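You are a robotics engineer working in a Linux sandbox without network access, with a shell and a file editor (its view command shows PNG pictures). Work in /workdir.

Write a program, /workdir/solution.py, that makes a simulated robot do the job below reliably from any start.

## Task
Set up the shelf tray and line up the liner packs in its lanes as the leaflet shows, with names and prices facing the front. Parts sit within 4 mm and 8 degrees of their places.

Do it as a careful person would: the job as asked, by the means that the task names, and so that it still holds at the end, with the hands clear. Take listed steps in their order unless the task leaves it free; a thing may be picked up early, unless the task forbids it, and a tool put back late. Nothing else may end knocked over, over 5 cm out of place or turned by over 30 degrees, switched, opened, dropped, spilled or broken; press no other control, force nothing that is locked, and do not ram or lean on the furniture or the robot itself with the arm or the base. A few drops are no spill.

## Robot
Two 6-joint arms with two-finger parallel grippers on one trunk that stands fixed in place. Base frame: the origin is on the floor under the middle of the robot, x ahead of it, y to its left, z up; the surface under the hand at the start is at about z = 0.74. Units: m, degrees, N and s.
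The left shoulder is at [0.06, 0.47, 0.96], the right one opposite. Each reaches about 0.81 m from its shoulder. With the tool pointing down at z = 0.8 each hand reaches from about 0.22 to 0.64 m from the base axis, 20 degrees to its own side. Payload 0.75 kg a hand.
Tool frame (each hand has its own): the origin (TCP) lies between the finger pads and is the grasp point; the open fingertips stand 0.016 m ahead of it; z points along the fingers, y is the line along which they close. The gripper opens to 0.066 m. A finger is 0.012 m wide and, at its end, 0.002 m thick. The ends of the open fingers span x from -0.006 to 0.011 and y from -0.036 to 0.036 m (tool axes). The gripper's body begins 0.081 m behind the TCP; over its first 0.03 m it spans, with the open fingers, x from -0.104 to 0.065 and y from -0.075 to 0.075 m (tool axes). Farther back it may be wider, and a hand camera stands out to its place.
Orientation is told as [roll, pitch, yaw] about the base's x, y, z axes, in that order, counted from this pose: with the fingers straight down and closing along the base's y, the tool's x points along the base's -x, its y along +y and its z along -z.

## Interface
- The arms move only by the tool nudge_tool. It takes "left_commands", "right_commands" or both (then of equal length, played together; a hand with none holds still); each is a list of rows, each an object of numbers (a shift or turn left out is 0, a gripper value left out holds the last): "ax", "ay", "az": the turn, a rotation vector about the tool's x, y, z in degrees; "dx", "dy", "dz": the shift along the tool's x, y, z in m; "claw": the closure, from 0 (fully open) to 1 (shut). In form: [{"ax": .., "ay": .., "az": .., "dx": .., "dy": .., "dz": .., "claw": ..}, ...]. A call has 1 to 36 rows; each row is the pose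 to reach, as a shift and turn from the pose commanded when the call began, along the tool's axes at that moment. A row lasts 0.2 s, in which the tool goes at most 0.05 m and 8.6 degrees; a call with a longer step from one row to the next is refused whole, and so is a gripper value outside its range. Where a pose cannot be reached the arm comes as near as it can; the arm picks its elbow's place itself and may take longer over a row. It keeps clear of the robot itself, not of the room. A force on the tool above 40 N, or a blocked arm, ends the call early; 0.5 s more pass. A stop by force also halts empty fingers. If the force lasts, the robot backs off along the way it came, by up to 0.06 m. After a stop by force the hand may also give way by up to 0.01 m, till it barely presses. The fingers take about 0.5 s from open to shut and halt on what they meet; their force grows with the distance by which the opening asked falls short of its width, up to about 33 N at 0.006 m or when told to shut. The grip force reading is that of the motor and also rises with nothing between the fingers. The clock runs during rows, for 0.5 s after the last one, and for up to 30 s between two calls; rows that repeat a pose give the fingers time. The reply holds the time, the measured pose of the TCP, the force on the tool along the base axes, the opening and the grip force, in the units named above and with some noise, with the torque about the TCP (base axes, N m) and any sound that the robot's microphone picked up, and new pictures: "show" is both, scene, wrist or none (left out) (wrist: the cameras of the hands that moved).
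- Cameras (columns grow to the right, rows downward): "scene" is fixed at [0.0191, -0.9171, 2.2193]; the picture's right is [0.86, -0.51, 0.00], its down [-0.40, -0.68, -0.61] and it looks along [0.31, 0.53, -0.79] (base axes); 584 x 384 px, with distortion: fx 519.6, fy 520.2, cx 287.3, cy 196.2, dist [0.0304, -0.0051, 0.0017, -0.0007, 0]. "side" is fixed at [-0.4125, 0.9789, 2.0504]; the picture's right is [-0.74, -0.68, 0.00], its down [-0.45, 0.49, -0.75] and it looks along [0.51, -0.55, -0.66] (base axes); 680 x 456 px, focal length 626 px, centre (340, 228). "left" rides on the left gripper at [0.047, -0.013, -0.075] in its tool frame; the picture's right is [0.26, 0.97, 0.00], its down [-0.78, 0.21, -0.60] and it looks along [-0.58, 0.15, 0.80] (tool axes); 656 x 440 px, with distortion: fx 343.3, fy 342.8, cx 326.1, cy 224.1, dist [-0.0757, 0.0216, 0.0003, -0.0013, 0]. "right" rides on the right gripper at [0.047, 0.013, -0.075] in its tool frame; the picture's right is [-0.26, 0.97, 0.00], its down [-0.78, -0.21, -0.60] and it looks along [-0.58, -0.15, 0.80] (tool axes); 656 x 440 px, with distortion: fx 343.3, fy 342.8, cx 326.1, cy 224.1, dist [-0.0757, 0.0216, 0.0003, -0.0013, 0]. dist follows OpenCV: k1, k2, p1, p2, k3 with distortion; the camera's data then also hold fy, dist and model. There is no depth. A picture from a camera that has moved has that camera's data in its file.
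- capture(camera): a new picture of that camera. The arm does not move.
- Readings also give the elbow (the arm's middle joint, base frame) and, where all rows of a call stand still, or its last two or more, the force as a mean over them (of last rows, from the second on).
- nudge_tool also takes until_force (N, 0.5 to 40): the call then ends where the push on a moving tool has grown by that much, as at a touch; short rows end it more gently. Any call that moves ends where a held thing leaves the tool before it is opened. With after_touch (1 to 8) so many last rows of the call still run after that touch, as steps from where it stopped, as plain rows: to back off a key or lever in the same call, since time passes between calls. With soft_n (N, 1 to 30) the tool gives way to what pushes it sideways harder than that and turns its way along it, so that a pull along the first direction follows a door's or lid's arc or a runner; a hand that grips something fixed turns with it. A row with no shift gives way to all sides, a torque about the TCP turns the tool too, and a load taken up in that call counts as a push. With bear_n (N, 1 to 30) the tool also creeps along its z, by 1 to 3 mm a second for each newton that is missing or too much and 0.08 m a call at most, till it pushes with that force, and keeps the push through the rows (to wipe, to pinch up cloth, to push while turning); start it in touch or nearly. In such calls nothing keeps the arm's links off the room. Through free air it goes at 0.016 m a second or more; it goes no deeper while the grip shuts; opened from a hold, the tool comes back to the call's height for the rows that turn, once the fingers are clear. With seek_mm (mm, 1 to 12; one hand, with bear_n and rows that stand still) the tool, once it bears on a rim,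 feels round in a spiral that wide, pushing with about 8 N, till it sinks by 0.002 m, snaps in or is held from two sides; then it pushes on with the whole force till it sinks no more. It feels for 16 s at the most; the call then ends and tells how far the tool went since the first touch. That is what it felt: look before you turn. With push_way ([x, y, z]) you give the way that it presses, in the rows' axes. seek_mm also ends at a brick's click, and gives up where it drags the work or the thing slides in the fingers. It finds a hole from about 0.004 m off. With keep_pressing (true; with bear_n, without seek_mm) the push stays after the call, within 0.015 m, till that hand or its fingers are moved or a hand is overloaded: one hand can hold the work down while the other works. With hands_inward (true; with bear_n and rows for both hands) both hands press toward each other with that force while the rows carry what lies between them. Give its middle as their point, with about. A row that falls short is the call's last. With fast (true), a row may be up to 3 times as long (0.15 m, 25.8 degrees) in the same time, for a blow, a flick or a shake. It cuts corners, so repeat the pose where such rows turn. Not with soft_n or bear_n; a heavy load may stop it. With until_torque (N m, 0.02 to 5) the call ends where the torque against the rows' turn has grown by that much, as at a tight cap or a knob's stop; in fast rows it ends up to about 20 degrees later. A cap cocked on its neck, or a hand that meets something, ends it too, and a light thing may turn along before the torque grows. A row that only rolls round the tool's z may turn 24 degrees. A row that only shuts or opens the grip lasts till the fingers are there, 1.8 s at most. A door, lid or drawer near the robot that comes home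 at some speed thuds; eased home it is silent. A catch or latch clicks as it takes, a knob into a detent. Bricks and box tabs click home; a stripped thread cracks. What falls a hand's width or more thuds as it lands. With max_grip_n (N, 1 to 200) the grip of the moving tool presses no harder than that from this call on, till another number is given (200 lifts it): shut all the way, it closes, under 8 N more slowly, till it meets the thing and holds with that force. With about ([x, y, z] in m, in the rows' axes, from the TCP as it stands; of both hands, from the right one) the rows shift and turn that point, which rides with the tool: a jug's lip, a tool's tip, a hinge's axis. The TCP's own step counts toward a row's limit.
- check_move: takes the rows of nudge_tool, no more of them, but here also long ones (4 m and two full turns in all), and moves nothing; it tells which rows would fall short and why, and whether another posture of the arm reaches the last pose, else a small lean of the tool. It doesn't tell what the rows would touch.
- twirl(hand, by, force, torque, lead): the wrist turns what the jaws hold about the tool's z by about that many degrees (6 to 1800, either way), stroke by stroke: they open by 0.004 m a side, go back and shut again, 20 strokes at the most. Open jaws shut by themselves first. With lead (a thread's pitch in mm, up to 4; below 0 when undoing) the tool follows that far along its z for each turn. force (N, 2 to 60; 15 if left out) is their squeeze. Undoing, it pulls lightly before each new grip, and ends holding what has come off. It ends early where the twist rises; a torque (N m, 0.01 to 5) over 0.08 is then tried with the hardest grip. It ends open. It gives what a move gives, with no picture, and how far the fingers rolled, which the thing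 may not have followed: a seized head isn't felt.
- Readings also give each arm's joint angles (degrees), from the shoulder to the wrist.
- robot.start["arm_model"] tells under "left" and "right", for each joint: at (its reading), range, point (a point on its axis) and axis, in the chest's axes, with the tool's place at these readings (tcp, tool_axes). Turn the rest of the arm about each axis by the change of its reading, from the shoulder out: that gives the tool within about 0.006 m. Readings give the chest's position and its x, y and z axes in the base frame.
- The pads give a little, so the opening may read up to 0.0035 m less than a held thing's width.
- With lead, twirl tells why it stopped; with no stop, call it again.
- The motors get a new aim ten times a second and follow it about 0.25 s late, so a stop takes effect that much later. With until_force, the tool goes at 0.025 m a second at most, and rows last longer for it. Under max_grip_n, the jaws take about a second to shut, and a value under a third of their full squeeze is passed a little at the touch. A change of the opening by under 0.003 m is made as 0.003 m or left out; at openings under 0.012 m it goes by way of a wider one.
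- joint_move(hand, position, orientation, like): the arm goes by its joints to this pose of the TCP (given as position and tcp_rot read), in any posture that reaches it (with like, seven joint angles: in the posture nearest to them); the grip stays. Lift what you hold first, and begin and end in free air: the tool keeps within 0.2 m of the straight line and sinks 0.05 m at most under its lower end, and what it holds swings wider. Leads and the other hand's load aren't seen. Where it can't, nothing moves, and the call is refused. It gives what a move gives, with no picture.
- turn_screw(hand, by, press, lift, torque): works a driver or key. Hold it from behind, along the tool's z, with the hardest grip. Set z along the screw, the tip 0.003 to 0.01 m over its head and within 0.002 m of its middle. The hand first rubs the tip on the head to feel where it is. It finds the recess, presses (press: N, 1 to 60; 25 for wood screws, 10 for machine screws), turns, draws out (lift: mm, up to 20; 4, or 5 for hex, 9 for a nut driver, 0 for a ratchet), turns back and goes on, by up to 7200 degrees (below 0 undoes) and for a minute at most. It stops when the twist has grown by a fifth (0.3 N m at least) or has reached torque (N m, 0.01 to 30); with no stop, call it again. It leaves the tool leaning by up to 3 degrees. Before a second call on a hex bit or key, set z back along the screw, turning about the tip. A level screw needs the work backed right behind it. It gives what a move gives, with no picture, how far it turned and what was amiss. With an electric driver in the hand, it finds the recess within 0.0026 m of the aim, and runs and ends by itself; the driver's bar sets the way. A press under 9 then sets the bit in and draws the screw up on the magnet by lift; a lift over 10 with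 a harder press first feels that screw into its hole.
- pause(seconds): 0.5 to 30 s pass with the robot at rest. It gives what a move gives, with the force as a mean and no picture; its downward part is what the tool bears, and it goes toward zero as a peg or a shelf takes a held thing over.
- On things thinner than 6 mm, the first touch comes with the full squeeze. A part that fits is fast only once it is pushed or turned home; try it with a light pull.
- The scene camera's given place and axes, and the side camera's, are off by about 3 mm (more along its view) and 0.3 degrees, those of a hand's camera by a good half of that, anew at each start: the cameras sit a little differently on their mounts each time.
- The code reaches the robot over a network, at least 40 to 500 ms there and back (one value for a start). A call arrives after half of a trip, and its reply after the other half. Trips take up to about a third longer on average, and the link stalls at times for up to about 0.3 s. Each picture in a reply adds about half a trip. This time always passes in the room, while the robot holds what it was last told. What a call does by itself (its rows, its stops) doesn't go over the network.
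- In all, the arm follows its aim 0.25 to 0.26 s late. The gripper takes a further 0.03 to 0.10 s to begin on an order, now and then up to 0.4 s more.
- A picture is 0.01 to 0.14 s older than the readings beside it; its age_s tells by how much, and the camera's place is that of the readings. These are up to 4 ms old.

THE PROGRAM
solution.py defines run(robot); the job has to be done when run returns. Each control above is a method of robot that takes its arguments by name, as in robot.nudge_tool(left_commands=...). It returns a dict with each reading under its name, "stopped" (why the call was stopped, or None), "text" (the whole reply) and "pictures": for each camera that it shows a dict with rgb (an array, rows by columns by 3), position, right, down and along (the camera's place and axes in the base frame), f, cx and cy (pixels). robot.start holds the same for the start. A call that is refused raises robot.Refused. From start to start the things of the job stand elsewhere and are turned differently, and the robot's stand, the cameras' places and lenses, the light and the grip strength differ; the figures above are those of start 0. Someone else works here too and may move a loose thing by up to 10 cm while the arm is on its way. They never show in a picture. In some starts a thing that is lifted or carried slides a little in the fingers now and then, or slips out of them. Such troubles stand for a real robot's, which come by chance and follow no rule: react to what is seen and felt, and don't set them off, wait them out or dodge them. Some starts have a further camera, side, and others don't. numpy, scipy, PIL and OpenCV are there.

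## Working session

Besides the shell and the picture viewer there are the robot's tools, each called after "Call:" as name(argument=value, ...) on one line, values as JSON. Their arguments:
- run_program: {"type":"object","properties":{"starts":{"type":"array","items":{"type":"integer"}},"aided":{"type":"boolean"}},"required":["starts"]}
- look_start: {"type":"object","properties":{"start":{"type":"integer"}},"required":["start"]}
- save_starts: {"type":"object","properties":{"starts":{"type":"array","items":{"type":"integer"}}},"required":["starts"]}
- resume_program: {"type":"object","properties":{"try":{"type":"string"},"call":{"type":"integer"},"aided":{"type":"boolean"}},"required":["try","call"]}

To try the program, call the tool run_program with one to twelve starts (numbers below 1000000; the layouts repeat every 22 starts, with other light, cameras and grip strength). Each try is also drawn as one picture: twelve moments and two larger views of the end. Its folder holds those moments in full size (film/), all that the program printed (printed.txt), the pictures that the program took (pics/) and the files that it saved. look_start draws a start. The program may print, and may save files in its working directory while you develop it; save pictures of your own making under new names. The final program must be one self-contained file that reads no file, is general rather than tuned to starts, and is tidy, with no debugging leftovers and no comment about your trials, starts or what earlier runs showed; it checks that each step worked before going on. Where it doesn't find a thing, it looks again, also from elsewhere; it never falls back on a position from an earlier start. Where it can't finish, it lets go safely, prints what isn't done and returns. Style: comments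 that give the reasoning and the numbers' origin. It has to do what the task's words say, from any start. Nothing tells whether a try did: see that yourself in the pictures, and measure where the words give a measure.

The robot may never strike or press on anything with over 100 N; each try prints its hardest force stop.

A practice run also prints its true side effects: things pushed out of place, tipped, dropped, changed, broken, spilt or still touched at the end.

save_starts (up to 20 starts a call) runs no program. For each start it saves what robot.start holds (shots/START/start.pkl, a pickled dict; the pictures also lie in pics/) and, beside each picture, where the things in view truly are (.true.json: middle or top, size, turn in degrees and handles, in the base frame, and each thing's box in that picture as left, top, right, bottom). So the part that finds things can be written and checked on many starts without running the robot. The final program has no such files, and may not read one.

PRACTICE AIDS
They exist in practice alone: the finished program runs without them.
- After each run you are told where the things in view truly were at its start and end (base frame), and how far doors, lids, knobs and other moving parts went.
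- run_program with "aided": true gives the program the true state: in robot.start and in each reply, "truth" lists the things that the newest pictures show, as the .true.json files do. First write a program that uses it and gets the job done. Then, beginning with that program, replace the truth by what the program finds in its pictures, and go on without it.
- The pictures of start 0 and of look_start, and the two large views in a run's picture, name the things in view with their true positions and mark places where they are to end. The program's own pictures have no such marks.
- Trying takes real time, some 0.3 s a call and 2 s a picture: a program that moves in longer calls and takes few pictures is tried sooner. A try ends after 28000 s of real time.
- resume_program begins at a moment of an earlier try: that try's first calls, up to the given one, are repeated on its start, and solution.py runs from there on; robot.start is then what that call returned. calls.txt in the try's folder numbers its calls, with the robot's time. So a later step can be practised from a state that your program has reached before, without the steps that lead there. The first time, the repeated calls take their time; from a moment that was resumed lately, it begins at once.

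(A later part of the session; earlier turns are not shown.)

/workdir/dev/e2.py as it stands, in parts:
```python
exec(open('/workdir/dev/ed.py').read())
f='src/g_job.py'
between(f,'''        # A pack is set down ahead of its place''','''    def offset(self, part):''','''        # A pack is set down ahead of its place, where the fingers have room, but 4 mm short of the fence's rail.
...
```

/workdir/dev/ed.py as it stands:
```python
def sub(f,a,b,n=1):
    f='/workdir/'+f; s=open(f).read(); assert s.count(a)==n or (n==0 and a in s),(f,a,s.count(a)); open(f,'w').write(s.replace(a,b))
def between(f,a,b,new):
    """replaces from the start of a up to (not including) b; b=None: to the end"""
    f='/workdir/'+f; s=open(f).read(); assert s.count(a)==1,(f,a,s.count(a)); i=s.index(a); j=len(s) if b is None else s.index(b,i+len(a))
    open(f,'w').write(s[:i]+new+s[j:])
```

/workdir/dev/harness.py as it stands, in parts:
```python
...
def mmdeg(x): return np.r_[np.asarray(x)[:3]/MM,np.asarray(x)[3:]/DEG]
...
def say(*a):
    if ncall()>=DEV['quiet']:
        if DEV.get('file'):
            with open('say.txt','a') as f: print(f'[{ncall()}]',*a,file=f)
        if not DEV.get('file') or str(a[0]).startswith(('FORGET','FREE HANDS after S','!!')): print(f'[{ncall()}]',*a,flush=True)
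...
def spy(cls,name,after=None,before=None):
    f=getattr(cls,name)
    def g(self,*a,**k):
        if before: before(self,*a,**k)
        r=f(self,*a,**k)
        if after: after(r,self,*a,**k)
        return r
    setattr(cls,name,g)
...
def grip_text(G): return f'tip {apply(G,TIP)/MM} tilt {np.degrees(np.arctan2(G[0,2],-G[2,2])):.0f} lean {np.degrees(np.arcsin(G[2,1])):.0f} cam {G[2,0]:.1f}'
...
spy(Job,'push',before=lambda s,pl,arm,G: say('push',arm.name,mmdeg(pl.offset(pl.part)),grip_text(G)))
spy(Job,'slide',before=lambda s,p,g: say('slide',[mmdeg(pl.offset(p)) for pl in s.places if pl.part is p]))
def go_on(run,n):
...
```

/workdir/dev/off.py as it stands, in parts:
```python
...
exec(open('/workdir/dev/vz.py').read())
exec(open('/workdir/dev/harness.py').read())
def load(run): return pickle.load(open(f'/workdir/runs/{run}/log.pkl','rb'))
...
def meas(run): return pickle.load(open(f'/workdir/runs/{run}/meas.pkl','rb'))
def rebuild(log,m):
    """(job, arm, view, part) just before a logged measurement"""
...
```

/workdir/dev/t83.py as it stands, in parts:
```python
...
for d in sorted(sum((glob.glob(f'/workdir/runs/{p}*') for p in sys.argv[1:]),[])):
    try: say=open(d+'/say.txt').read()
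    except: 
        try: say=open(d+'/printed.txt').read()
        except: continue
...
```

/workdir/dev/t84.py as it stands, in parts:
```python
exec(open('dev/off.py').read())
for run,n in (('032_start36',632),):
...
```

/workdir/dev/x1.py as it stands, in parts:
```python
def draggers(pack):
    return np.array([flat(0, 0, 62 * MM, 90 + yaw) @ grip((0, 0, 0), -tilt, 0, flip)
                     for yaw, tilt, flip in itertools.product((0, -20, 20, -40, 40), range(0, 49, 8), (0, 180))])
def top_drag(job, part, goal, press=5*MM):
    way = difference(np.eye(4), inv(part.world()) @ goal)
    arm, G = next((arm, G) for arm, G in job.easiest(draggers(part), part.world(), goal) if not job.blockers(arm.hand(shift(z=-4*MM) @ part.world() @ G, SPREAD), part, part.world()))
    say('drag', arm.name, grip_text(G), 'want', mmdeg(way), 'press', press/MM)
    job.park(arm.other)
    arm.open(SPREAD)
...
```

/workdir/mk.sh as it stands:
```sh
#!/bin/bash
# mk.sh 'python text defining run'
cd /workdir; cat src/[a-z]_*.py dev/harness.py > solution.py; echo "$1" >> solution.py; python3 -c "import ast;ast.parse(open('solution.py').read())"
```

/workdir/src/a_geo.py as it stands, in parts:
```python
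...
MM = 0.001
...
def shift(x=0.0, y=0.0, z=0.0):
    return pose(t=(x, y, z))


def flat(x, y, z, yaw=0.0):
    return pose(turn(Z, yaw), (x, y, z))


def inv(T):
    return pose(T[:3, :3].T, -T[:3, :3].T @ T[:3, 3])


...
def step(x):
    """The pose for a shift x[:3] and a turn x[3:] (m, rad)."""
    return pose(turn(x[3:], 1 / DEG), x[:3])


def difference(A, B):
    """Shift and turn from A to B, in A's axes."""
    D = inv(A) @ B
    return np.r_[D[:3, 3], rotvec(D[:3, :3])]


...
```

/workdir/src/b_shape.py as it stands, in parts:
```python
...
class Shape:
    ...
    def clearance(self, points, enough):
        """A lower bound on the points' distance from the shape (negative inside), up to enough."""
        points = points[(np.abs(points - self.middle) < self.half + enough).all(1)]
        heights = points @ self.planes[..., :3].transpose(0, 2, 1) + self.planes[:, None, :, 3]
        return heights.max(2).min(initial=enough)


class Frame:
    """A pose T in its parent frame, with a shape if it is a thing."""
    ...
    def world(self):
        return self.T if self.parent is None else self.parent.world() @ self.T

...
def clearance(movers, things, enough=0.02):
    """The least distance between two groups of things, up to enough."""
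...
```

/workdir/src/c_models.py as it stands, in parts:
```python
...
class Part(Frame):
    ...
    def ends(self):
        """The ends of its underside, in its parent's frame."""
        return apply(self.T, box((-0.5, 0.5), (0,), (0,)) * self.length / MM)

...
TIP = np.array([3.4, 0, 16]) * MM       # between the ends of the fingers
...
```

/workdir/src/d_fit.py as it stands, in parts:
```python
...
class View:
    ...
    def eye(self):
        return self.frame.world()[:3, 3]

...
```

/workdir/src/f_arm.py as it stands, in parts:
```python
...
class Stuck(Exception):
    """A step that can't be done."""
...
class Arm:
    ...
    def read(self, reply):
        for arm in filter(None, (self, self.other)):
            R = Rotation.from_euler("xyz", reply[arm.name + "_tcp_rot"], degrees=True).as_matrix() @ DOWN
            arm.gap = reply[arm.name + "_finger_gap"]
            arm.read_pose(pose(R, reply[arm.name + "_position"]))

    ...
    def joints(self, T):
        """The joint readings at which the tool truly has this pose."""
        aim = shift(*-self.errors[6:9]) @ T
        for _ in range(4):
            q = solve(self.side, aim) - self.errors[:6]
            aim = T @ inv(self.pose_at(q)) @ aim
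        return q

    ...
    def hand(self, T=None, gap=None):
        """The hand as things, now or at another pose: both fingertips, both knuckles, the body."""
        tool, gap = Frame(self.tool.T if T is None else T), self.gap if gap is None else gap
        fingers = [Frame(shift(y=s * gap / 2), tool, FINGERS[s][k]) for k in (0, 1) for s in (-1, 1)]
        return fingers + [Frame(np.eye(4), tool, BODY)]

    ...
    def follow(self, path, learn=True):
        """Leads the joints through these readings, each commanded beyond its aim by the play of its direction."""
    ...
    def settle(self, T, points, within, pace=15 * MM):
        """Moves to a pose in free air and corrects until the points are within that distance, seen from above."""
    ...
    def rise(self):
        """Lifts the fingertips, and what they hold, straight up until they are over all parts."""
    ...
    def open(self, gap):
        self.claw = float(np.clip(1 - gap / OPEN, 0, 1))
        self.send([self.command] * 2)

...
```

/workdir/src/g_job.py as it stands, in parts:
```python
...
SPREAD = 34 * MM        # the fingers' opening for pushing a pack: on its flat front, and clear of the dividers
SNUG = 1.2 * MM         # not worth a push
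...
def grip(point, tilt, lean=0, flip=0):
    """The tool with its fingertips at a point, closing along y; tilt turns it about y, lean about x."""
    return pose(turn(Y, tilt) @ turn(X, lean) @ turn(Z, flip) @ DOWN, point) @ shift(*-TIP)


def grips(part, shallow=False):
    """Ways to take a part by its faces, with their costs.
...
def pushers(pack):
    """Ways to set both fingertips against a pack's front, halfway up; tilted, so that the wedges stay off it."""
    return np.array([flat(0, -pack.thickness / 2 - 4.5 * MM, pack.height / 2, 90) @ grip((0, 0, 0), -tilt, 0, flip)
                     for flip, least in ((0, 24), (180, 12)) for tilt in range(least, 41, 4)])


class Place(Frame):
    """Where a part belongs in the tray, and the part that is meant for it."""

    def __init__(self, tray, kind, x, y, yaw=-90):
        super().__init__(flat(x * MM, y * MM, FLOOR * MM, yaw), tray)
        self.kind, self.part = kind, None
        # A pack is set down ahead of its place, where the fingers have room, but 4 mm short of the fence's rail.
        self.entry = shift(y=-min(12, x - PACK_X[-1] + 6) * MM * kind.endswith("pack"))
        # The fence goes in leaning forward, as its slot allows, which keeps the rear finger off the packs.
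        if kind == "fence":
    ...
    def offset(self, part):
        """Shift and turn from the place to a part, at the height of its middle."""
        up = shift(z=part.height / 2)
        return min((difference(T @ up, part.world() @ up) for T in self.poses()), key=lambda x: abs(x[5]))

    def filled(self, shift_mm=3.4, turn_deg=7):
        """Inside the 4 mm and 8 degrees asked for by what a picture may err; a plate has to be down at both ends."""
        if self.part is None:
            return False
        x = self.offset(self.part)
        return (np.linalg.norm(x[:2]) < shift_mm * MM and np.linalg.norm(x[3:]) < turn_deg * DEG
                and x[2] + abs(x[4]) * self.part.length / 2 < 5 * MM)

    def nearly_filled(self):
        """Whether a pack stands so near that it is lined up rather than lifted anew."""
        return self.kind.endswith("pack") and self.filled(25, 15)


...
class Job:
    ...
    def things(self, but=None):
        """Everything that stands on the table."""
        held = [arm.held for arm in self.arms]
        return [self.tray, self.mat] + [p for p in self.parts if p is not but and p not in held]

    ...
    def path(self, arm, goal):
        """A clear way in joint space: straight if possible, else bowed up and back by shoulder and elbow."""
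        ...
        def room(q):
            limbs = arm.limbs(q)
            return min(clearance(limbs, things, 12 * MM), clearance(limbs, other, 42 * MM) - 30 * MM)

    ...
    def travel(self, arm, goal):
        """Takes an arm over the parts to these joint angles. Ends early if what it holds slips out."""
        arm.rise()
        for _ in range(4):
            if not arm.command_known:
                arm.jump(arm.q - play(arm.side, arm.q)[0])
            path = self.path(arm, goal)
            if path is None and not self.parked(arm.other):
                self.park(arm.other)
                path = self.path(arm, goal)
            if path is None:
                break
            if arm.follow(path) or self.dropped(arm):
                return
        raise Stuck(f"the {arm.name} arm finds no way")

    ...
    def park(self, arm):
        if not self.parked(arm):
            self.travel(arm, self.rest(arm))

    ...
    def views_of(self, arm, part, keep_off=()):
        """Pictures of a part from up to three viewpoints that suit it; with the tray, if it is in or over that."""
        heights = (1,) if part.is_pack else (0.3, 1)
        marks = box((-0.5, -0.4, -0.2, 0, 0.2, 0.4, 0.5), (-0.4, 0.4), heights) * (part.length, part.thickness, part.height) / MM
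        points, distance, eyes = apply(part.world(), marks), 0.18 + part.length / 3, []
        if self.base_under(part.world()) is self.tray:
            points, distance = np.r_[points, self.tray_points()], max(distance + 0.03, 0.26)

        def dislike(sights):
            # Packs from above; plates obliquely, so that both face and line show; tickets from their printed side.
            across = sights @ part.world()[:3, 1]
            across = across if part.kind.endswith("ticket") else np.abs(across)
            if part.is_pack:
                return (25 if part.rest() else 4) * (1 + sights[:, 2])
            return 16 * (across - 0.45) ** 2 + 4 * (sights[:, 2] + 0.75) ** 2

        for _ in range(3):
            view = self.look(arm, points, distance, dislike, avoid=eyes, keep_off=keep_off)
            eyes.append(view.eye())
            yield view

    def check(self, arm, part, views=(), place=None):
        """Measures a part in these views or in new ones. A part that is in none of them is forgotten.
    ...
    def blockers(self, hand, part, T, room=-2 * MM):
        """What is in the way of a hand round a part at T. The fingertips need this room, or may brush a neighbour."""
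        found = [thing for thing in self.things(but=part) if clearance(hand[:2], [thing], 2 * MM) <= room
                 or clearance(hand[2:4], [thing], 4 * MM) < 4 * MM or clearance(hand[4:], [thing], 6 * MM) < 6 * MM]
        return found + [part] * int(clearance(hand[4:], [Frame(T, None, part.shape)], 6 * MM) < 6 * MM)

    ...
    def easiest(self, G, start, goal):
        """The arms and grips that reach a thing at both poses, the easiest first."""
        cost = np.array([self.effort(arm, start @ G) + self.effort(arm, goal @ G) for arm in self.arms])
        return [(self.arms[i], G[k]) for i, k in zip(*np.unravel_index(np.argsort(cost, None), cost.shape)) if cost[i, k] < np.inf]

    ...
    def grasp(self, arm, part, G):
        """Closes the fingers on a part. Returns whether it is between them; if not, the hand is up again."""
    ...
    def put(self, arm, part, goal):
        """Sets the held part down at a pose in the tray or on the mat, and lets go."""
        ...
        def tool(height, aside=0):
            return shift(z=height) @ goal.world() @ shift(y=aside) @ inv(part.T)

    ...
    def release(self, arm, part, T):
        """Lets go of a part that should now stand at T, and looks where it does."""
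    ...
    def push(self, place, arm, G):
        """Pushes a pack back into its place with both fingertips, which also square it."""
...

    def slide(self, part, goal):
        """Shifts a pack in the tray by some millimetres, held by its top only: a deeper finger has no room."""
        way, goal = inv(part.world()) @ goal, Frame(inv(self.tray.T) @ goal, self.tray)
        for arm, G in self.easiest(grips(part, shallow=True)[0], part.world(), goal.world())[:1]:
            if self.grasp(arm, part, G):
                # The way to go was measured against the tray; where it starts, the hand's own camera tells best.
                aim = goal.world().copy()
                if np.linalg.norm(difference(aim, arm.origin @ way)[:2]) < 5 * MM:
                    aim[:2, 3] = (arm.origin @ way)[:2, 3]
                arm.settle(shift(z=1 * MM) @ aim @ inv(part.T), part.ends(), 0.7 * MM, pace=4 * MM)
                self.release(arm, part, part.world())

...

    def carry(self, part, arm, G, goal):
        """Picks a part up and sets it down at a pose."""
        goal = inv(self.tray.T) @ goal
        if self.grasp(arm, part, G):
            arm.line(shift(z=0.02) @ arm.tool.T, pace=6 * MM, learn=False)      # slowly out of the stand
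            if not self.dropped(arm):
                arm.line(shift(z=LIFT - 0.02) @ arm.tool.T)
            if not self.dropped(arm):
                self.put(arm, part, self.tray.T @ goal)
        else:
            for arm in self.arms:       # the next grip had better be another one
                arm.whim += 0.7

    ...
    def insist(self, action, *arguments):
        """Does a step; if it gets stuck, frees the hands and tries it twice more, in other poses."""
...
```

```bash
cd /workdir && python3 - <<'EOF'
exec(open('dev/ed.py').read())
sub('src/g_job.py','''class Place(Frame):
    """Where a part''','''def draggers(pack):
    """Ways to set both fingertips on a pack's domed top, side by side."""
    return np.array([flat(0, 0, pack.height + 3 * MM, 90 + yaw) @ grip((0, 0, 0), -tilt, 0, flip)
                     for yaw, tilt, flip in itertools.product(range(-40, 41, 20), range(0, 49, 8), (0, 180))])


class Place(Frame):
    """Where a part''')
between('src/g_job.py','    def slide(self, part, goal):','    def carry(self','''    def slide(self, part, goal, arm, G):
        """Shifts a pack in the tray by some millimetres, held by its top only: a deeper finger has no room."""
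        way, goal = inv(part.world()) @ goal, Frame(inv(self.tray.T) @ goal, self.tray)
        if self.grasp(arm, part, G):
            # The way to go was measured against the tray; where it starts, the hand's own camera tells best.
            aim = goal.world().copy()
            if np.linalg.norm(difference(aim, arm.origin @ way)[:2]) < 5 * MM:
                aim[:2, 3] = (arm.origin @ way)[:2, 3]
            arm.settle(shift(z=1 * MM) @ aim @ inv(part.T), part.ends(), 0.7 * MM, pace=4 * MM)
            self.release(arm, part, part.world())

    def coax(self, part, goal, arm, G):
        """Drags a hemmed-in pack by pressing on its top with about 8 N. It follows the fingers only roughly."""
        self.park(arm.other)
        arm.open(SPREAD)
        self.travel(arm, arm.joints(shift(z=0.03) @ part.world() @ G))
        if arm.settle(shift(z=8 * MM) @ part.world() @ G, TIP[None], 1.5 * MM, pace=8 * MM):
            over = arm.tool.T
            way = 1.2 * difference(over, goal @ inv(part.world()) @ over)
            # One path down, across and up, since a new one would start from the reading and so ease the pressure.
            moves = [(0, 5), (0, 12), (0, 16), (0, 16), (0.25, 16), (0.5, 16), (0.75, 16), (1, 16), (1, 16), (1, 13), (1, 10), (1, 0)]
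            arm.follow(np.array([arm.joints(shift(z=-down * MM) @ over @ step(way * share)) for share, down in moves]), learn=False)
            part.put(part.world() @ step(difference(part.world(), goal) / 2), self.tray)
        arm.rise()
        self.check(arm, part)

    def line_up(self, place):
        """Brings a pack the last millimetres: sideways in the fingers where they have room, then back by pushing."""
        def way_to(goal, tools, gap, room, approach=np.eye(4)):
            T = part.world()
            return next(((arm, G) for arm, G in self.easiest(tools, T, goal)
                         if not self.blockers(arm.hand(T @ approach @ G, gap), part, T, room)), None)

        for enough in (1.8, 2.2, 2.6, 3):       # mm aside; less is asked each time, as every touch is also a risk
            if place.filled(enough + 0.4) or not place.nearly_filled():
                return
            part = place.part
            aside, behind = place.offset(part)[:2]
            pusher = way_to(place.world(), pushers(part), SPREAD, 1.5 * MM, shift(y=-7 * MM))
            goal = place.world() @ place.entry if pusher else place.world()
            if pusher and abs(aside) < enough * MM and behind < -SNUG:
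                self.push(place, *pusher)
            elif holder := way_to(goal, grips(part, shallow=True)[0], part.thickness + 3 * MM, -1.5 * MM):
                self.slide(part, goal, *holder)
            elif dragger := way_to(goal, draggers(part), SPREAD, 0, shift(z=-3 * MM)):
                self.coax(part, goal, *dragger)
            else:
                raise Stuck(f"no hand gets at the {part.kind}")
            for arm in self.arms:       # another try had better be in another pose
                arm.whim += 0.2

''')
sub('src/g_job.py','''        for _ in range(3):
            for place in places:
                self.insist(self.fill, place)''','''        for _ in range(4):
            for place in places:
                self.insist(self.fill, place)''')
sub('dev/harness.py',"spy(Job,'slide',before=lambda s,p,g: say('slide',[mmdeg(pl.offset(p)) for pl in s.places if pl.part is p]))","for _n in ('slide','coax'): spy(Job,_n,before=lambda s,p,g,arm,G,_n=_n: say(_n,arm.name,grip_text(G),[mmdeg(pl.offset(p)) for pl in s.places if pl.part is p]))")
EOF
cat > dev/t85.py <<'EOF'
# would the logged slides still be allowed by the room test?
exec(open('dev/off.py').read())
import re
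for d in sorted(glob.glob('runs/03[12]_*')):
    run=d[5:]; txt=open(d+'/say.txt').read() if os.path.exists(d+'/say.txt') else open(d+'/printed.txt').read()
    ks=[int(k) for k in re.findall(r'\[(\d+)\] slide',txt)]
    if not ks: continue
    log=load(run); M=meas(run)
    for k in ks:
        ms=[m for m in M if m['call']<=k and m['part'] is not None]
        m=ms[-1]
        if m['before']['parts'][m['part']][0][-4:]!='pack': continue
        job,arm,view,part=rebuild(log,m)
        job.tray.T=m['tray']; part.put(m['T'],job.tray)
        pl=next((p for p in job.places if p.part is part),None)
        if pl is None or pl.filled(1.8): continue
        T=part.world(); best=[]
        for a,G in job.easiest(grips(part,shallow=True)[0],T,pl.world()):
            h=a.hand(T@G,part.thickness+3*MM)
            best.append((round(clearance(h[:2],job.things(but=part))/MM,1),len(job.blockers(h,part,T,-1.5*MM)),a.name[0],grip_text(G)[-25:]))
        ok=next((i for i,b in enumerate(best) if not b[1]),None)
        print(run,k,job.places.index(pl),mmdeg(pl.offset(part))[:2],best[0],ok,best[ok] if ok else '')
EOF
python3 dev/t85.py
```

```text
031_start17 618 8 [ -5.4 -15.5] (np.float64(10.1), 1, 'l', '] tilt 36 lean -0 cam 0.6') 3 (np.float64(7.4), 0, 'r', '] tilt -48 lean 0 cam 0.7')
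031_start18 414 7 [-2.4 -5.2] (np.float64(4.2), 0, 'l', '0.] tilt 0 lean 0 cam 0.0') 0 
031_start18 542 9 [  2.4 -10.8] (np.float64(7.3), 0, 'r', '] tilt -12 lean 0 cam 0.2') 0 
031_start19 408 7 [-4.1 -4.9] (np.float64(3.5), 0, 'l', '0.] tilt 0 lean 0 cam 0.0') 0 
031_start21 305 5 [ 2.  -9.7] (np.float64(6.5), 0, 'l', '.] tilt 6 lean -0 cam 0.1') 0 
031_start21 593 11 [-3.  -8.1] (np.float64(5.4), 0, 'l', '0.] tilt 0 lean 0 cam 0.0') 0 
031_start23 587 8 [ -2.5 -11.3] (np.float64(9.7), 0, 'r', '] tilt -30 lean 0 cam 0.5') 0 
031_start23 606 8 [ -2.6 -10.4] (np.float64(8.7), 0, 'r', '] tilt -30 lean 0 cam 0.5') 0 
031_start23 741 11 [-3.1 -7.4] (np.float64(6.0), 0, 'r', '0.] tilt 0 lean 0 cam 0.0') 0 
031_start24 504 7 [-4.  -8.4] (np.float64(7.3), 0, 'l', '0.] tilt 0 lean 0 cam 0.0') 0 
031_start24 521 7 [-2.4 -5.6] (np.float64(5.7), 0, 'l', '0.] tilt 0 lean 0 cam 0.0') 0 
031_start24 635 9 [  1.9 -12.1] (np.float64(7.5), 0, 'r', '] tilt -18 lean 0 cam 0.3') 0 
032_start25 606 10 [ -2.3 -12.6] (np.float64(10.1), 0, 'r', '0.] tilt 0 lean 0 cam 0.0') 0 
032_start27 317 5 [  2.1 -11.9] (np.float64(8.5), 0, 'l', '0.] tilt 0 lean 0 cam 0.0') 0 
032_start28 599 11 [-1.9 -6.8] (np.float64(6.1), 0, 'l', '0.] tilt 0 lean 0 cam 0.0') 0 
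032_start29 475 9 [  1.9 -11.1] (np.float64(7.1), 0, 'l', '] tilt 24 lean -0 cam 0.4') 0 
032_start30 538 11 [-2. -9.] (np.float64(7.5), 0, 'l', '0.] tilt 0 lean 0 cam 0.0') 0 
032_start31 542 11 [ 2.  -6.8] (np.float64(5.4), 0, 'l', '0.] tilt 0 lean 0 cam 0.0') 0 
032_start32 596 11 [-4.2 -9.1] (np.float64(7.5), 0, 'l', '0.] tilt 0 lean 0 cam 0.0') 0 
032_start33 239 4 [ -1.9 -11.7] (np.float64(7.7), 2, 'l', '] tilt 42 lean -0 cam 0.7') 6 (np.float64(9.2), 0, 'l', '] tilt 36 lean -0 cam 0.6')
032_start33 308 5 [  2.  -11.2] (np.float64(8.1), 0, 'l', '] tilt 24 lean -0 cam 0.4') 0 
032_start33 377 6 [  2.4 -10.7] (np.float64(8.5), 0, 'l', '] tilt 12 lean -0 cam 0.2') 0 
032_start34 600 11 [-2.4 -6.9] (np.float64(5.7), 0, 'l', '0.] tilt 0 lean 0 cam 0.0') 0 
032_start36 776 11 [2.2 6.1] (np.float64(-4.9), 1, 'l', '] tilt 30 lean -0 cam 0.5') None 
032_start36 834 10 [5.8 4.5] (np.float64(-6.0), 5, 'l', '] tilt 48 lean -0 cam 0.7') None 
032_start36 844 10 [6.1 4.5] (np.float64(-5.7), 5, 'l', '] tilt 48 lean -0 cam 0.7') None 
032_start36 858 10 [6.  4.4] (np.float64(-6.1), 5, 'l', '] tilt 48 lean -0 cam 0.7') None 
```

```bash
cd /workdir && python3 - <<'EOF'
exec(open('dev/ed.py').read())
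sub('src/g_job.py','''            else:
                raise Stuck(f"no hand gets at the {part.kind}")
''','')
EOF
./mk.sh 'def run(robot): dev_run(robot,go_on("032_start36",766),replay="032_start36",n=0,file=1)'
```

```text
(no output)
```

Call:
resume_program(try="032_start36", call=766, aided=true)

```text
start 36: the program ran to its end; ended at 1910 s after 48 calls; force stops 0; side effects: none; picture: runs/035_start36/film.png
truly, at the start (base frame, m): lane divider middle [0.588, -0.11, 0.769], turned -90.0 degrees; lane divider middle [0.588, -0.16, 0.769], turned -90.0 degrees; lane divider middle [0.588, -0.21, 0.769], turned -90.0 degrees; tall back plate middle [0.588, -0.264, 0.783], turned 0.0 degrees; low front fence middle [0.588, -0.32, 0.767], turned 0.0 degrees; plain liner pack middle [0.658, 0.425, 0.778], turned -86.0 degrees; plain liner pack middle [0.658, 0.215, 0.778], turned -86.0 degrees; plain liner pack middle [0.553, 0.32, 0.778], turned -90.0 degrees; plain liner pack middle [0.448, 0.32, 0.778], turned -93.0 degrees; price ticket middle [0.418, -0.26, 0.766], turned -90.0 degrees; rose liner pack middle [0.639, 0.338, 0.778], turned -174.0 degrees; rose liner pack middle [0.553, 0.425, 0.778], turned -92.0 degrees; rose liner pack middle [0.543, 0.198, 0.778], turned 169.0 degrees; rose liner pack middle [0.448, 0.215, 0.778], turned -96.0 degrees; price ticket middle [0.418, -0.15, 0.766], turned -90.0 degrees; shelf tray middle [0.55, 0.05, 0.757], turned -90.0 degrees
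truly, at the end (base frame, m): lane divider middle [0.56, 0.051, 0.775], turned -90.0 degrees; lane divider middle [0.56, -0.039, 0.775], turned -90.0 degrees; lane divider middle [0.559, 0.138, 0.775], turned -90.0 degrees; tall back plate middle [0.688, 0.05, 0.789], turned 90.0 degrees; low front fence middle [0.431, 0.049, 0.773], turned 90.0 degrees; plain liner pack middle [0.529, 0.093, 0.784], turned -89.0 degrees; plain liner pack middle [0.47, 0.093, 0.784], turned -89.0 degrees; plain liner pack middle [0.588, 0.093, 0.784], turned -89.0 degrees; plain liner pack middle [0.647, 0.094, 0.784], turned -89.0 degrees; price ticket middle [0.415, 0.093, 0.772], turned -90.0 degrees; rose liner pack middle [0.474, 0.004, 0.784], turned -94.0 degrees; rose liner pack middle [0.647, 0.006, 0.784], turned -89.0 degrees; rose liner pack middle [0.53, 0.005, 0.784], turned -90.0 degrees; rose liner pack middle [0.588, 0.006, 0.784], turned -89.0 degrees; price ticket middle [0.416, 0.006, 0.772], turned -90.0 degrees; security tag middle [0.248, -0.64, 0.75], turned -110.0 degrees
[]
calls 814 time 1910.2 cpu 5
```

```bash
cd /workdir && cat runs/035_start36/say.txt | cut -c1-150; ./mk.sh 'def run(robot): dev_run(robot,go_on("032_start33",490),replay="032_start33",n=0,file=1)'
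```

```text
[766] coax right tip [ 0.  0. 62.] tilt -9 lean -0 cam 0.4 [array([ 1.8,  6.1, -0.5, -0.2, -0. , -2.3])]
[776] coax right tip [ 0.  0. 62.] tilt -9 lean -0 cam 0.4 [array([-0.2,  2.6, -0.3, -0.2, -0.1, -2.1])]
[784] DONE rose pack [ 0.5  2.4 -0.2 -0.2 -0.1 -3.8] TRUE [1.8 2.6 1. ] yaw -94.0 tilt 0 t 1844.7
[813] INSPECT back plate True [ 0.  -1.2  0.5  2.   0.  -0.1] TRUE [-0.  -1.9  0.5] yaw 90.0 tilt 0
[813] INSPECT divider True [ 1.3 -0.5  0.6  0.1 -0.   0.1] TRUE [-1.  -0.4  0.5] yaw -90.0 tilt 0
[813] INSPECT divider True [-0.1 -1.1  0.5  4.3  0.1  0. ] TRUE [0.  1.  0.5] yaw -90.0 tilt 3
[813] INSPECT divider True [ 0.1 -1.3  0.1  4.1  0.  -0.1] TRUE [ 0.  -0.6  0.5] yaw -90.0 tilt 5
[813] INSPECT plain pack True [-0.3 -1.1 -0.6 -0.2 -0.2  0.8] TRUE [ 0.2 -2.   1. ] yaw -89.0 tilt 0
[813] INSPECT plain pack True [ 1.2 -1.5 -0.3 -0.1 -0.1  0.9] TRUE [ 1.2 -1.8  1. ] yaw -89.0 tilt 0
[813] INSPECT plain pack True [ 0.7 -1.1  0.  -0.2 -0.1  0.6] TRUE [ 1.2 -1.6  1. ] yaw -89.0 tilt 0
[813] INSPECT plain pack True [ 0.1 -0.5  0.1 -0.2 -0.1  0.6] TRUE [ 1.2 -1.4  1. ] yaw -89.0 tilt 0
[813] INSPECT rose pack True [-0.6 -1.8 -0.2 -0.2 -0.1  2.3] TRUE [-0.2 -2.   1. ] yaw -89.0 tilt 0
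[813] INSPECT rose pack True [-1.  -0.7 -0.4 -0.2 -0.1  1.3] TRUE [-0.2 -1.8  1. ] yaw -89.0 tilt 0
[813] INSPECT rose pack True [-0.4  0.8 -0.4 -0.2 -0.1 -0.6] TRUE [ 0.8 -0.6  1. ] yaw -90.0 tilt 0
[813] INSPECT rose pack True [ 0.5  2.8 -0.3 -0.2 -0.1 -3.6] TRUE [1.8 2.6 1. ] yaw -94.0 tilt 0
[813] INSPECT fence True [ 0.1 -1.4 -0.1  5.   0.1 -0.1] TRUE [1.  1.  0.5] yaw 90.0 tilt 5
[813] INSPECT plain ticket True [ 1.2  0.6 -0.2  0.1 -0.1 -0.2] TRUE [ 1.2 -0.2  0.5] yaw -90.0 tilt 0
[813] INSPECT rose ticket True [-2.8 -1.3 -0.1  1.7 -0.1  0.2] TRUE [-0.2  0.8  0.5] yaw -90.0 tilt 0
[813] FREE HANDS after None
```

Call:
resume_program(try="032_start33", call=490, aided=true)

```text
start 33: the program ran to its end; ended at 1955 s after 368 calls; force stops 0; side effects: none; picture: runs/036_start33/film.png
truly, at the start (base frame, m): lane divider middle [0.588, -0.21, 0.769], turned -90.0 degrees; lane divider middle [0.588, -0.26, 0.769], turned -90.0 degrees; lane divider middle [0.588, -0.31, 0.769], turned -90.0 degrees; tall back plate middle [0.588, -0.364, 0.783], turned 0.0 degrees; low front fence middle [0.588, -0.42, 0.767], turned 0.0 degrees; plain liner pack middle [0.672, 0.338, 0.778], turned 36.0 degrees; plain liner pack middle [0.658, 0.115, 0.778], turned -86.0 degrees; plain liner pack middle [0.553, 0.22, 0.778], turned -90.0 degrees; plain liner pack middle [0.448, 0.22, 0.778], turned -93.0 degrees; price ticket middle [0.418, -0.36, 0.766], turned -90.0 degrees; rose liner pack middle [0.658, 0.22, 0.778], turned -96.0 degrees; rose liner pack middle [0.553, 0.325, 0.778], turned -92.0 degrees; rose liner pack middle [0.553, 0.115, 0.778], turned -91.0 degrees; rose liner pack middle [0.448, 0.115, 0.778], turned -96.0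 degrees; price ticket middle [0.418, -0.25, 0.766], turned -90.0 degrees; shelf tray middle [0.55, -0.05, 0.757], turned -90.0 degrees
truly, at the end (base frame, m): lane divider middle [0.558, 0.04, 0.775], turned -90.0 degrees; lane divider middle [0.558, -0.138, 0.775], turned -90.0 degrees; lane divider middle [0.559, -0.048, 0.775], turned -90.0 degrees; tall back plate middle [0.687, -0.047, 0.789], turned 90.0 degrees; low front fence middle [0.43, -0.049, 0.773], turned 90.0 degrees; plain liner pack middle [0.528, -0.007, 0.784], turned -89.0 degrees; plain liner pack middle [0.468, -0.005, 0.784], turned -89.0 degrees; plain liner pack middle [0.589, -0.006, 0.784], turned -89.0 degrees; plain liner pack middle [0.648, -0.005, 0.784], turned -90.0 degrees; price ticket middle [0.414, -0.005, 0.772], turned -90.0 degrees; rose liner pack middle [0.47, -0.095, 0.784], turned -89.0 degrees; rose liner pack middle [0.587, -0.093, 0.784], turned -89.0 degrees; rose liner pack middle [0.53, -0.095, 0.784], turned -90.0 degrees; rose liner pack middle [0.646, -0.092, 0.784], turned -89.0 degrees; price ticket middle [0.415, -0.094, 0.772], turned -90.0 degrees; security tag middle [0.248, -0.74, 0.75], turned -110.0 degrees
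[]
calls 858 time 1955.4 cpu 24
```

```bash
cd /workdir && cat runs/036_start33/say.txt | cut -c1-150 | grep -v "INSPECT [bd]"
```

```text
[490] grasp L rose pack[449,116,748,-97] tip [ 0.  0. 39.] tilt 24 lean -0 cam 0.4
[501]  put at [-70.  -44.2   5.5] tip [ 0.3  0.  39.6] tilt 24 lean 0 cam 0.4
[514]   released rose pack[359,-94,753,-90] true-est [0.3 0.1 1.7] yaw -90.0 tilt 0
[514] grasp R rose pack[359,-94,753,-90] tip [ 0.  0. 39.] tilt -18 lean 0 cam 0.3
[525]  put at [ 85.  -44.2   5.5] tip [-0.3  0.  39.1] tilt -18 lean -0 cam 0.3
[539]   released rose pack[513,-94,753,-90] true-est [0.2 0.5 1.2] yaw -90.0 tilt 0
[539] push right [ -0.5 -11.5   0.   -0.1  -0.    0.7] tip [  0.  -30.   29.5] tilt 0 lean -0 cam 0.2
[551] DONE rose pack [-0.3 -0.2 -0.1 -0.2 -0.2  0.7] TRUE [-0.2 -1.   1. ] yaw -89.0 tilt 0 t 1280.1
[551] grasp L rose pack[555,326,748,-92] tip [ 0.  0. 39.] tilt 24 lean -0 cam 0.4
[563]  put at [-70.  -44.2   5.5] tip [ 0. -0. 39.] tilt 24 lean -0 cam 0.4
[574]   released rose pack[359,-96,753,-90] true-est [0.3 0.  1.6] yaw -90.0 tilt 0
[574] grasp R rose pack[359,-96,753,-90] tip [ 0.  0. 39.] tilt 0 lean 0 cam 0.0
[585]  put at [ 25.8 -44.2   5.5] tip [-0.4 -0.  38.9] tilt -0 lean 0 cam 0.0
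[587]    measure r False rose pack[453,-95,839,-90] held true-est [-0.4  0.9 -1. ] yaw -90.0 tilt 0
[600]   released rose pack[454,-94,754,-90] true-est [0.4 0.7 1. ] yaw -90.0 tilt 0
[600] push right [ -0.4 -11.8   0.2  -0.2  -0.1   0. ] tip [  0.  -30.   29.5] tilt 0 lean -0 cam 0.2
[612] DONE rose pack [-0.2 -0.8 -0.2 -0.2  0.   0.4] TRUE [-0.2 -0.8  1. ] yaw -90.0 tilt 0 t 1422.8
[612] grasp L rose pack[555,113,748,-91] tip [ 0.  0. 39.] tilt 30 lean -0 cam 0.5
[625]  put at [-33.4 -44.2   5.5] tip [ 0.1  0.  40.4] tilt 30 lean 0 cam 0.5
[641]   released rose pack[395,-95,753,-91] true-est [ 0.8 -0.1  1.2] yaw -90.0 tilt 0
[641] push right [  1.4 -10.8  -0.1  -0.2  -0.1  -0.3] tip [  0.  -30.   29.5] tilt 0 lean -0 cam 0.2
[665] DONE rose pack [ 2.   0.2 -0.4 -0.1 -0.  -0.2] TRUE [1.8 0.4 1. ] yaw -90.0 tilt 0 t 1545.6
[665] grasp L rose pack[434,250,748,1] tip [ 0.  0. 39.] tilt 18 lean -0 cam 0.3
[678]  put at [-86.6 -44.2   5.5] tip [ 1.4  0.  38.9] tilt 18 lean 0 cam 0.3
[692]   released rose pack[342,-94,754,-91] true-est [0.9 0.1 0.8] yaw -90.0 tilt 0
[692] push right [ 0.8 -4.8  0.1 -0.1 -0.1 -0.5] tip [  0.  -30.   29.5] tilt 0 lean 0 cam -0.4
[704] DONE rose pack [ 0.5  0.1  0.1 -0.2 -0.1  0.5] TRUE [0.8 0.6 1. ] yaw -90.0 tilt 0 t 1647.0
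[722] INSPECT plain pack True [ 0.9  1.1 -0.8 -0.1 -0.1 -0.3] TRUE [1.2 1.  1. ] yaw -90.0 tilt 0
[722] INSPECT plain pack True [ 0.6  1.  -0.2 -0.1 -0.1  0.4] TRUE [1.2 1.2 1. ] yaw -90.0 tilt 0
[722] INSPECT plain pack True [ 1.5  0.1 -0.3 -0.2 -0.1  0.4] TRUE [2.2 0.4 1. ] yaw -90.0 tilt 0
[722] INSPECT plain pack True [-0.8 -0.7  0.2 -0.2 -0.1  0.3] TRUE [-0.8 -0.4  1. ] yaw -90.0 tilt 0
[722] INSPECT rose pack True [-0.4 -0.1 -0.4 -0.2 -0.1  0.7] TRUE [-0.2 -1.   1. ] yaw -89.0 tilt 0
[722] INSPECT rose pack True [-0.1 -0.7 -0.1 -0.2 -0.1  0.2] TRUE [-0.2 -0.8  1. ] yaw -90.0 tilt 0
[722] INSPECT rose pack True [ 1.5  1.  -0.2 -0.1 -0.1 -0.7] TRUE [1.8 1.4 1. ] yaw -91.0 tilt 0
[722] INSPECT rose pack True [ 0.4  0.2  0.2 -0.2 -0.1  0.5] TRUE [0.8 0.6 1. ] yaw -90.0 tilt 0
[748] tray off goal by [ 0.2  1.  -0.1 -0.   0.1  0.4]
[748] grasp R fence[587,-422,748,0] tip [ 0.  0. 24.] tilt 0 lean 0 cam 0.0
[758]  put at [-122.    -0.     8.5] tip [-0.4  0.  23.8] tilt -0 lean -0 cam 0.0
[767]    measure l False fence[429,-49,760,90] held true-est [-0.  -2.1  0.5] yaw 90.0 tilt 7
[771]   released fence[429,-50,754,90] true-est [-0.3  0.1  0.5] yaw 90.0 tilt 0
[771] DONE fence [ 0.5 -0.4 -0.   1.  -0.   0.1] TRUE [1.  1.  0.5] yaw 90.0 tilt 0 t 1769.2
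[771] grasp R plain ticket[417,-362,748,-90] tip [ 0.  0. 22.] tilt -12 lean 0 cam 0.2
[782]  put at [-136.8   44.2    5.5] tip [ 0.2  0.  21.9] tilt -12 lean -0 cam 0.2
[789]    measure l False plain ticket[415,-6,754,-90] held true-est [-1.1  0.6 -0.2] yaw -90.0 tilt 1
[793]    measure l False plain ticket[414,-6,753,-90]  true-est [0.3 1.1 0.5] yaw -90.0 tilt 3
[795]    measure l False plain ticket[414,-6,753,-90]  true-est [-0.4  1.4  0.5] yaw -90.0 tilt 3
[797]   released plain ticket[415,-6,754,-90] true-est [-1.7  1.5  0.5] yaw -90.0 tilt 3
[797] DONE plain ticket [-0.   1.2 -0.3 -1.6  0.   0. ] TRUE [0.2 0.8 0.5] yaw -90.0 tilt 3 t 1827.7
[797] grasp R rose ticket[417,-251,748,-90] tip [ 0.  0. 22.] tilt 0 lean 0 cam 0.0
[808]  put at [-136.8  -44.2    5.5] tip [-0.1 -0.  21.9] tilt -0 lean -0 cam -0.0
[812]    measure l False rose ticket[416,-95,790,-90] held true-est [ 1.3  0.7 -0.1] yaw -90.0 tilt 0
[814]    measure l False rose ticket[416,-95,790,-90] held true-est [ 1.2  0.6 -0.4] yaw -90.0 tilt 0
[823]    measure l False rose ticket[415,-94,755,-90] held true-est [ 0.1 -0.  -1. ] yaw -90.0 tilt 1
[827]   released rose ticket[415,-95,754,-90] true-est [0.1 1.1 0.5] yaw -90.0 tilt 0
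[827] DONE rose ticket [ 0.6  0.6 -0.2 -0.3  0.1  0. ] TRUE [0.8 1.8 0.5] yaw -90.0 tilt 0 t 1897.6
[853]    measure r False plain ticket[414,-7,753,-90]  true-est [-0.4  1.5  0.5] yaw -90.0 tilt 3
[857] INSPECT plain pack True [ 2.4  0.3 -0.3  0.   0.2  0.2] TRUE [0.2 1.  1. ] yaw -90.0 tilt 0
[857] INSPECT plain pack True [1.2 0.4 0.4 0.2 0.1 0.2] TRUE [1.2 1.2 1. ] yaw -89.0 tilt 0
[857] INSPECT plain pack True [ 2.9 -0.6 -0.1  0.1 -0.   0.4] TRUE [ 2.2 -0.6  1. ] yaw -89.0 tilt 0
[857] INSPECT plain pack True [ 0.1 -1.5 -0.1  0.  -0.   0.3] TRUE [ 0.2 -1.4  1. ] yaw -89.0 tilt 0
[857] INSPECT rose pack True [-0.9 -1.  -0.4  0.1  0.   1.2] TRUE [-1.2 -1.   1. ] yaw -89.0 tilt 0
[857] INSPECT rose pack True [-0.6 -1.3 -0.8  0.   0.   0.7] TRUE [-0.2 -0.8  1. ] yaw -89.0 tilt 0
[857] INSPECT rose pack True [ 1.6  1.  -0.7  0.   0.1 -0.9] TRUE [1.8 1.4 1. ] yaw -90.0 tilt 0
[857] INSPECT rose pack True [ 0.6  0.4 -0.9  0.   0.   0.4] TRUE [1.8 0.6 1. ] yaw -89.0 tilt 0
[857] INSPECT fence True [ 0.4 -2.2 -0.6  2.3 -0.  -0. ] TRUE [0.  2.  0.5] yaw 90.0 tilt 5
[857] INSPECT plain ticket True [-0.5  1.6 -0.3 -0.8  0.   0. ] TRUE [0.2 0.8 0.5] yaw -90.0 tilt 3
[857] INSPECT rose ticket True [ 0.7 -1.3 -0.5  2.3  0.  -0.2] TRUE [0.8 1.8 0.5] yaw -90.0 tilt 0
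[857] FREE HANDS after None
```

```bash
cd /workdir && python3 - <<'EOF'
exec(open('dev/ed.py').read())
sub('src/g_job.py','''            way = 1.2 * difference(over, goal @ inv(part.world()) @ over)
''','''            # Pressing carries the soft arm outward, and the pack with it, by 2.5 mm.
            way = difference(over, goal @ shift(y=-2.5 * MM) @ inv(part.world()) @ over)
''')
EOF
ls runs/036_start33 runs/036_start33/film start0 start0/pics; python3 -c "
from PIL import Image
print(Image.open('/workdir/runs/036_start33/film.png').size)"
```

```text
runs/036_start33:
calls.txt
film
film.png
log.pkl
meas.pkl
pics
printed.txt
say.txt
solution.py
states

runs/036_start33/film:
00_0s.png
01_68s.png
02_111s.png
03_203s.png
04_330s.png
05_468s.png
06_719s.png
07_940s.png
08_1159s.png
09_1431s.png
10_1674s.png
11_1955s.png

start0:
pics

start0/pics:
000_left.json
000_left.png
000_right.json
000_right.png
000_scene.json
000_scene.png
000_side.json
000_side.png
(1280, 1000)
```

View /workdir/runs/036_start33/film.png

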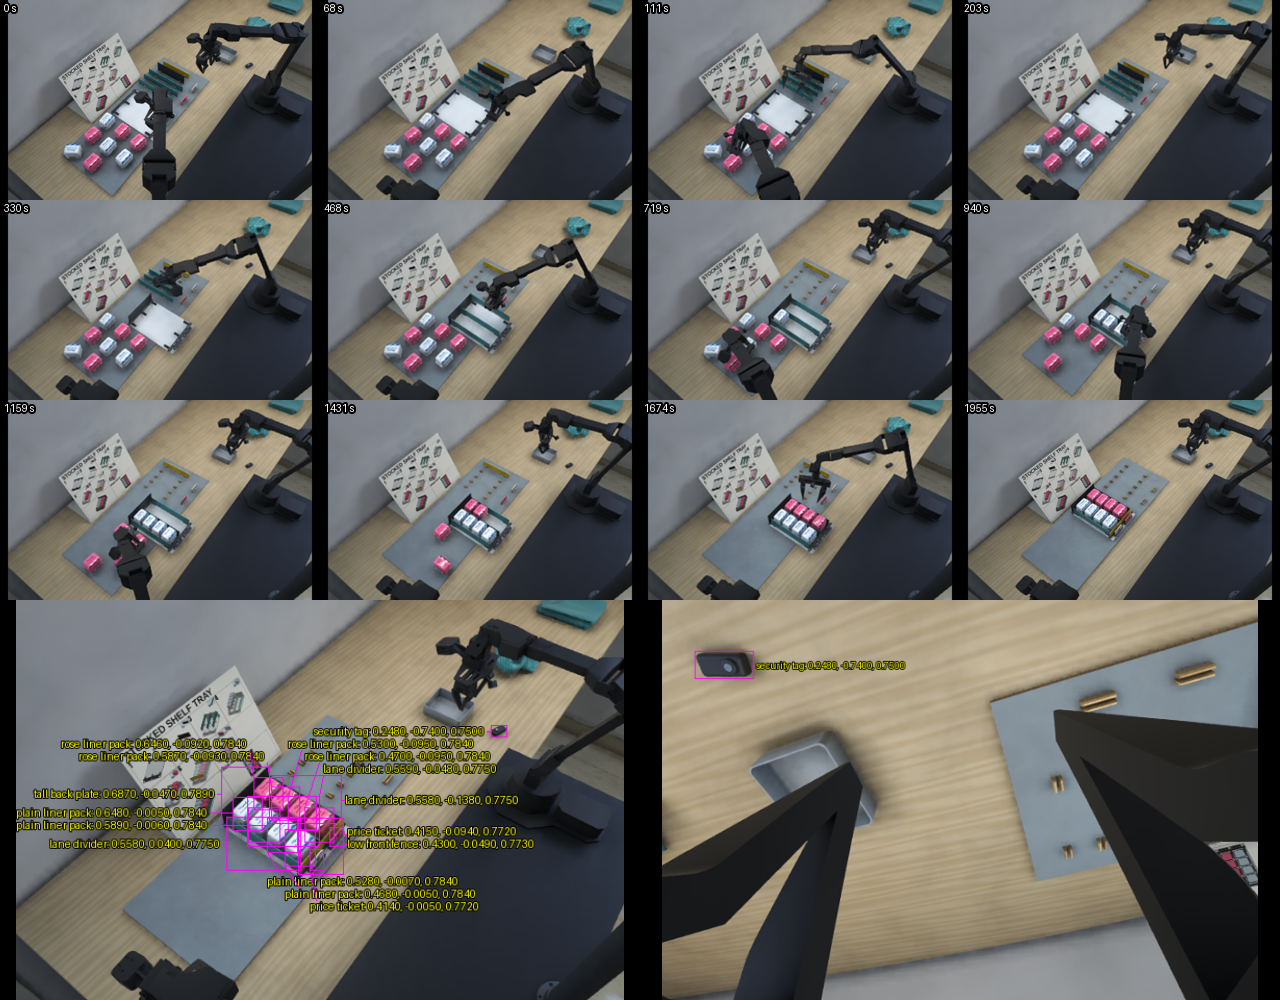

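```bash
cd /workdir && ls v | head -80; grep -l -i "leaf" dev/*.py; ls runs | head -20; ls runs/001* runs/002* | head -40
```

```text
a.png
b.png
c0left.png
c0right.png
c5left.png
c5right.png
m.png
m2.png
dev/e1.py
dev/ef.py
dev/t14.py
dev/t26.py
dev/t54.py
dev/t72.py
dev/traym.py
002_start0
003_start0
004_start0
004_start3
005_start0
006_start0
006_start5
007_start0
007_start5
008_start0
009_start0
010_start0
011_start0
012_start0
013_start0
014_start0
015_start0
016_start0
017_start0
018_start0
runs/002_start0:
calls.txt
film
film.png
log.pkl
pics
printed.txt
say.txt
solution.pyls: cannot access 'runs/001*': No such file or directory
```

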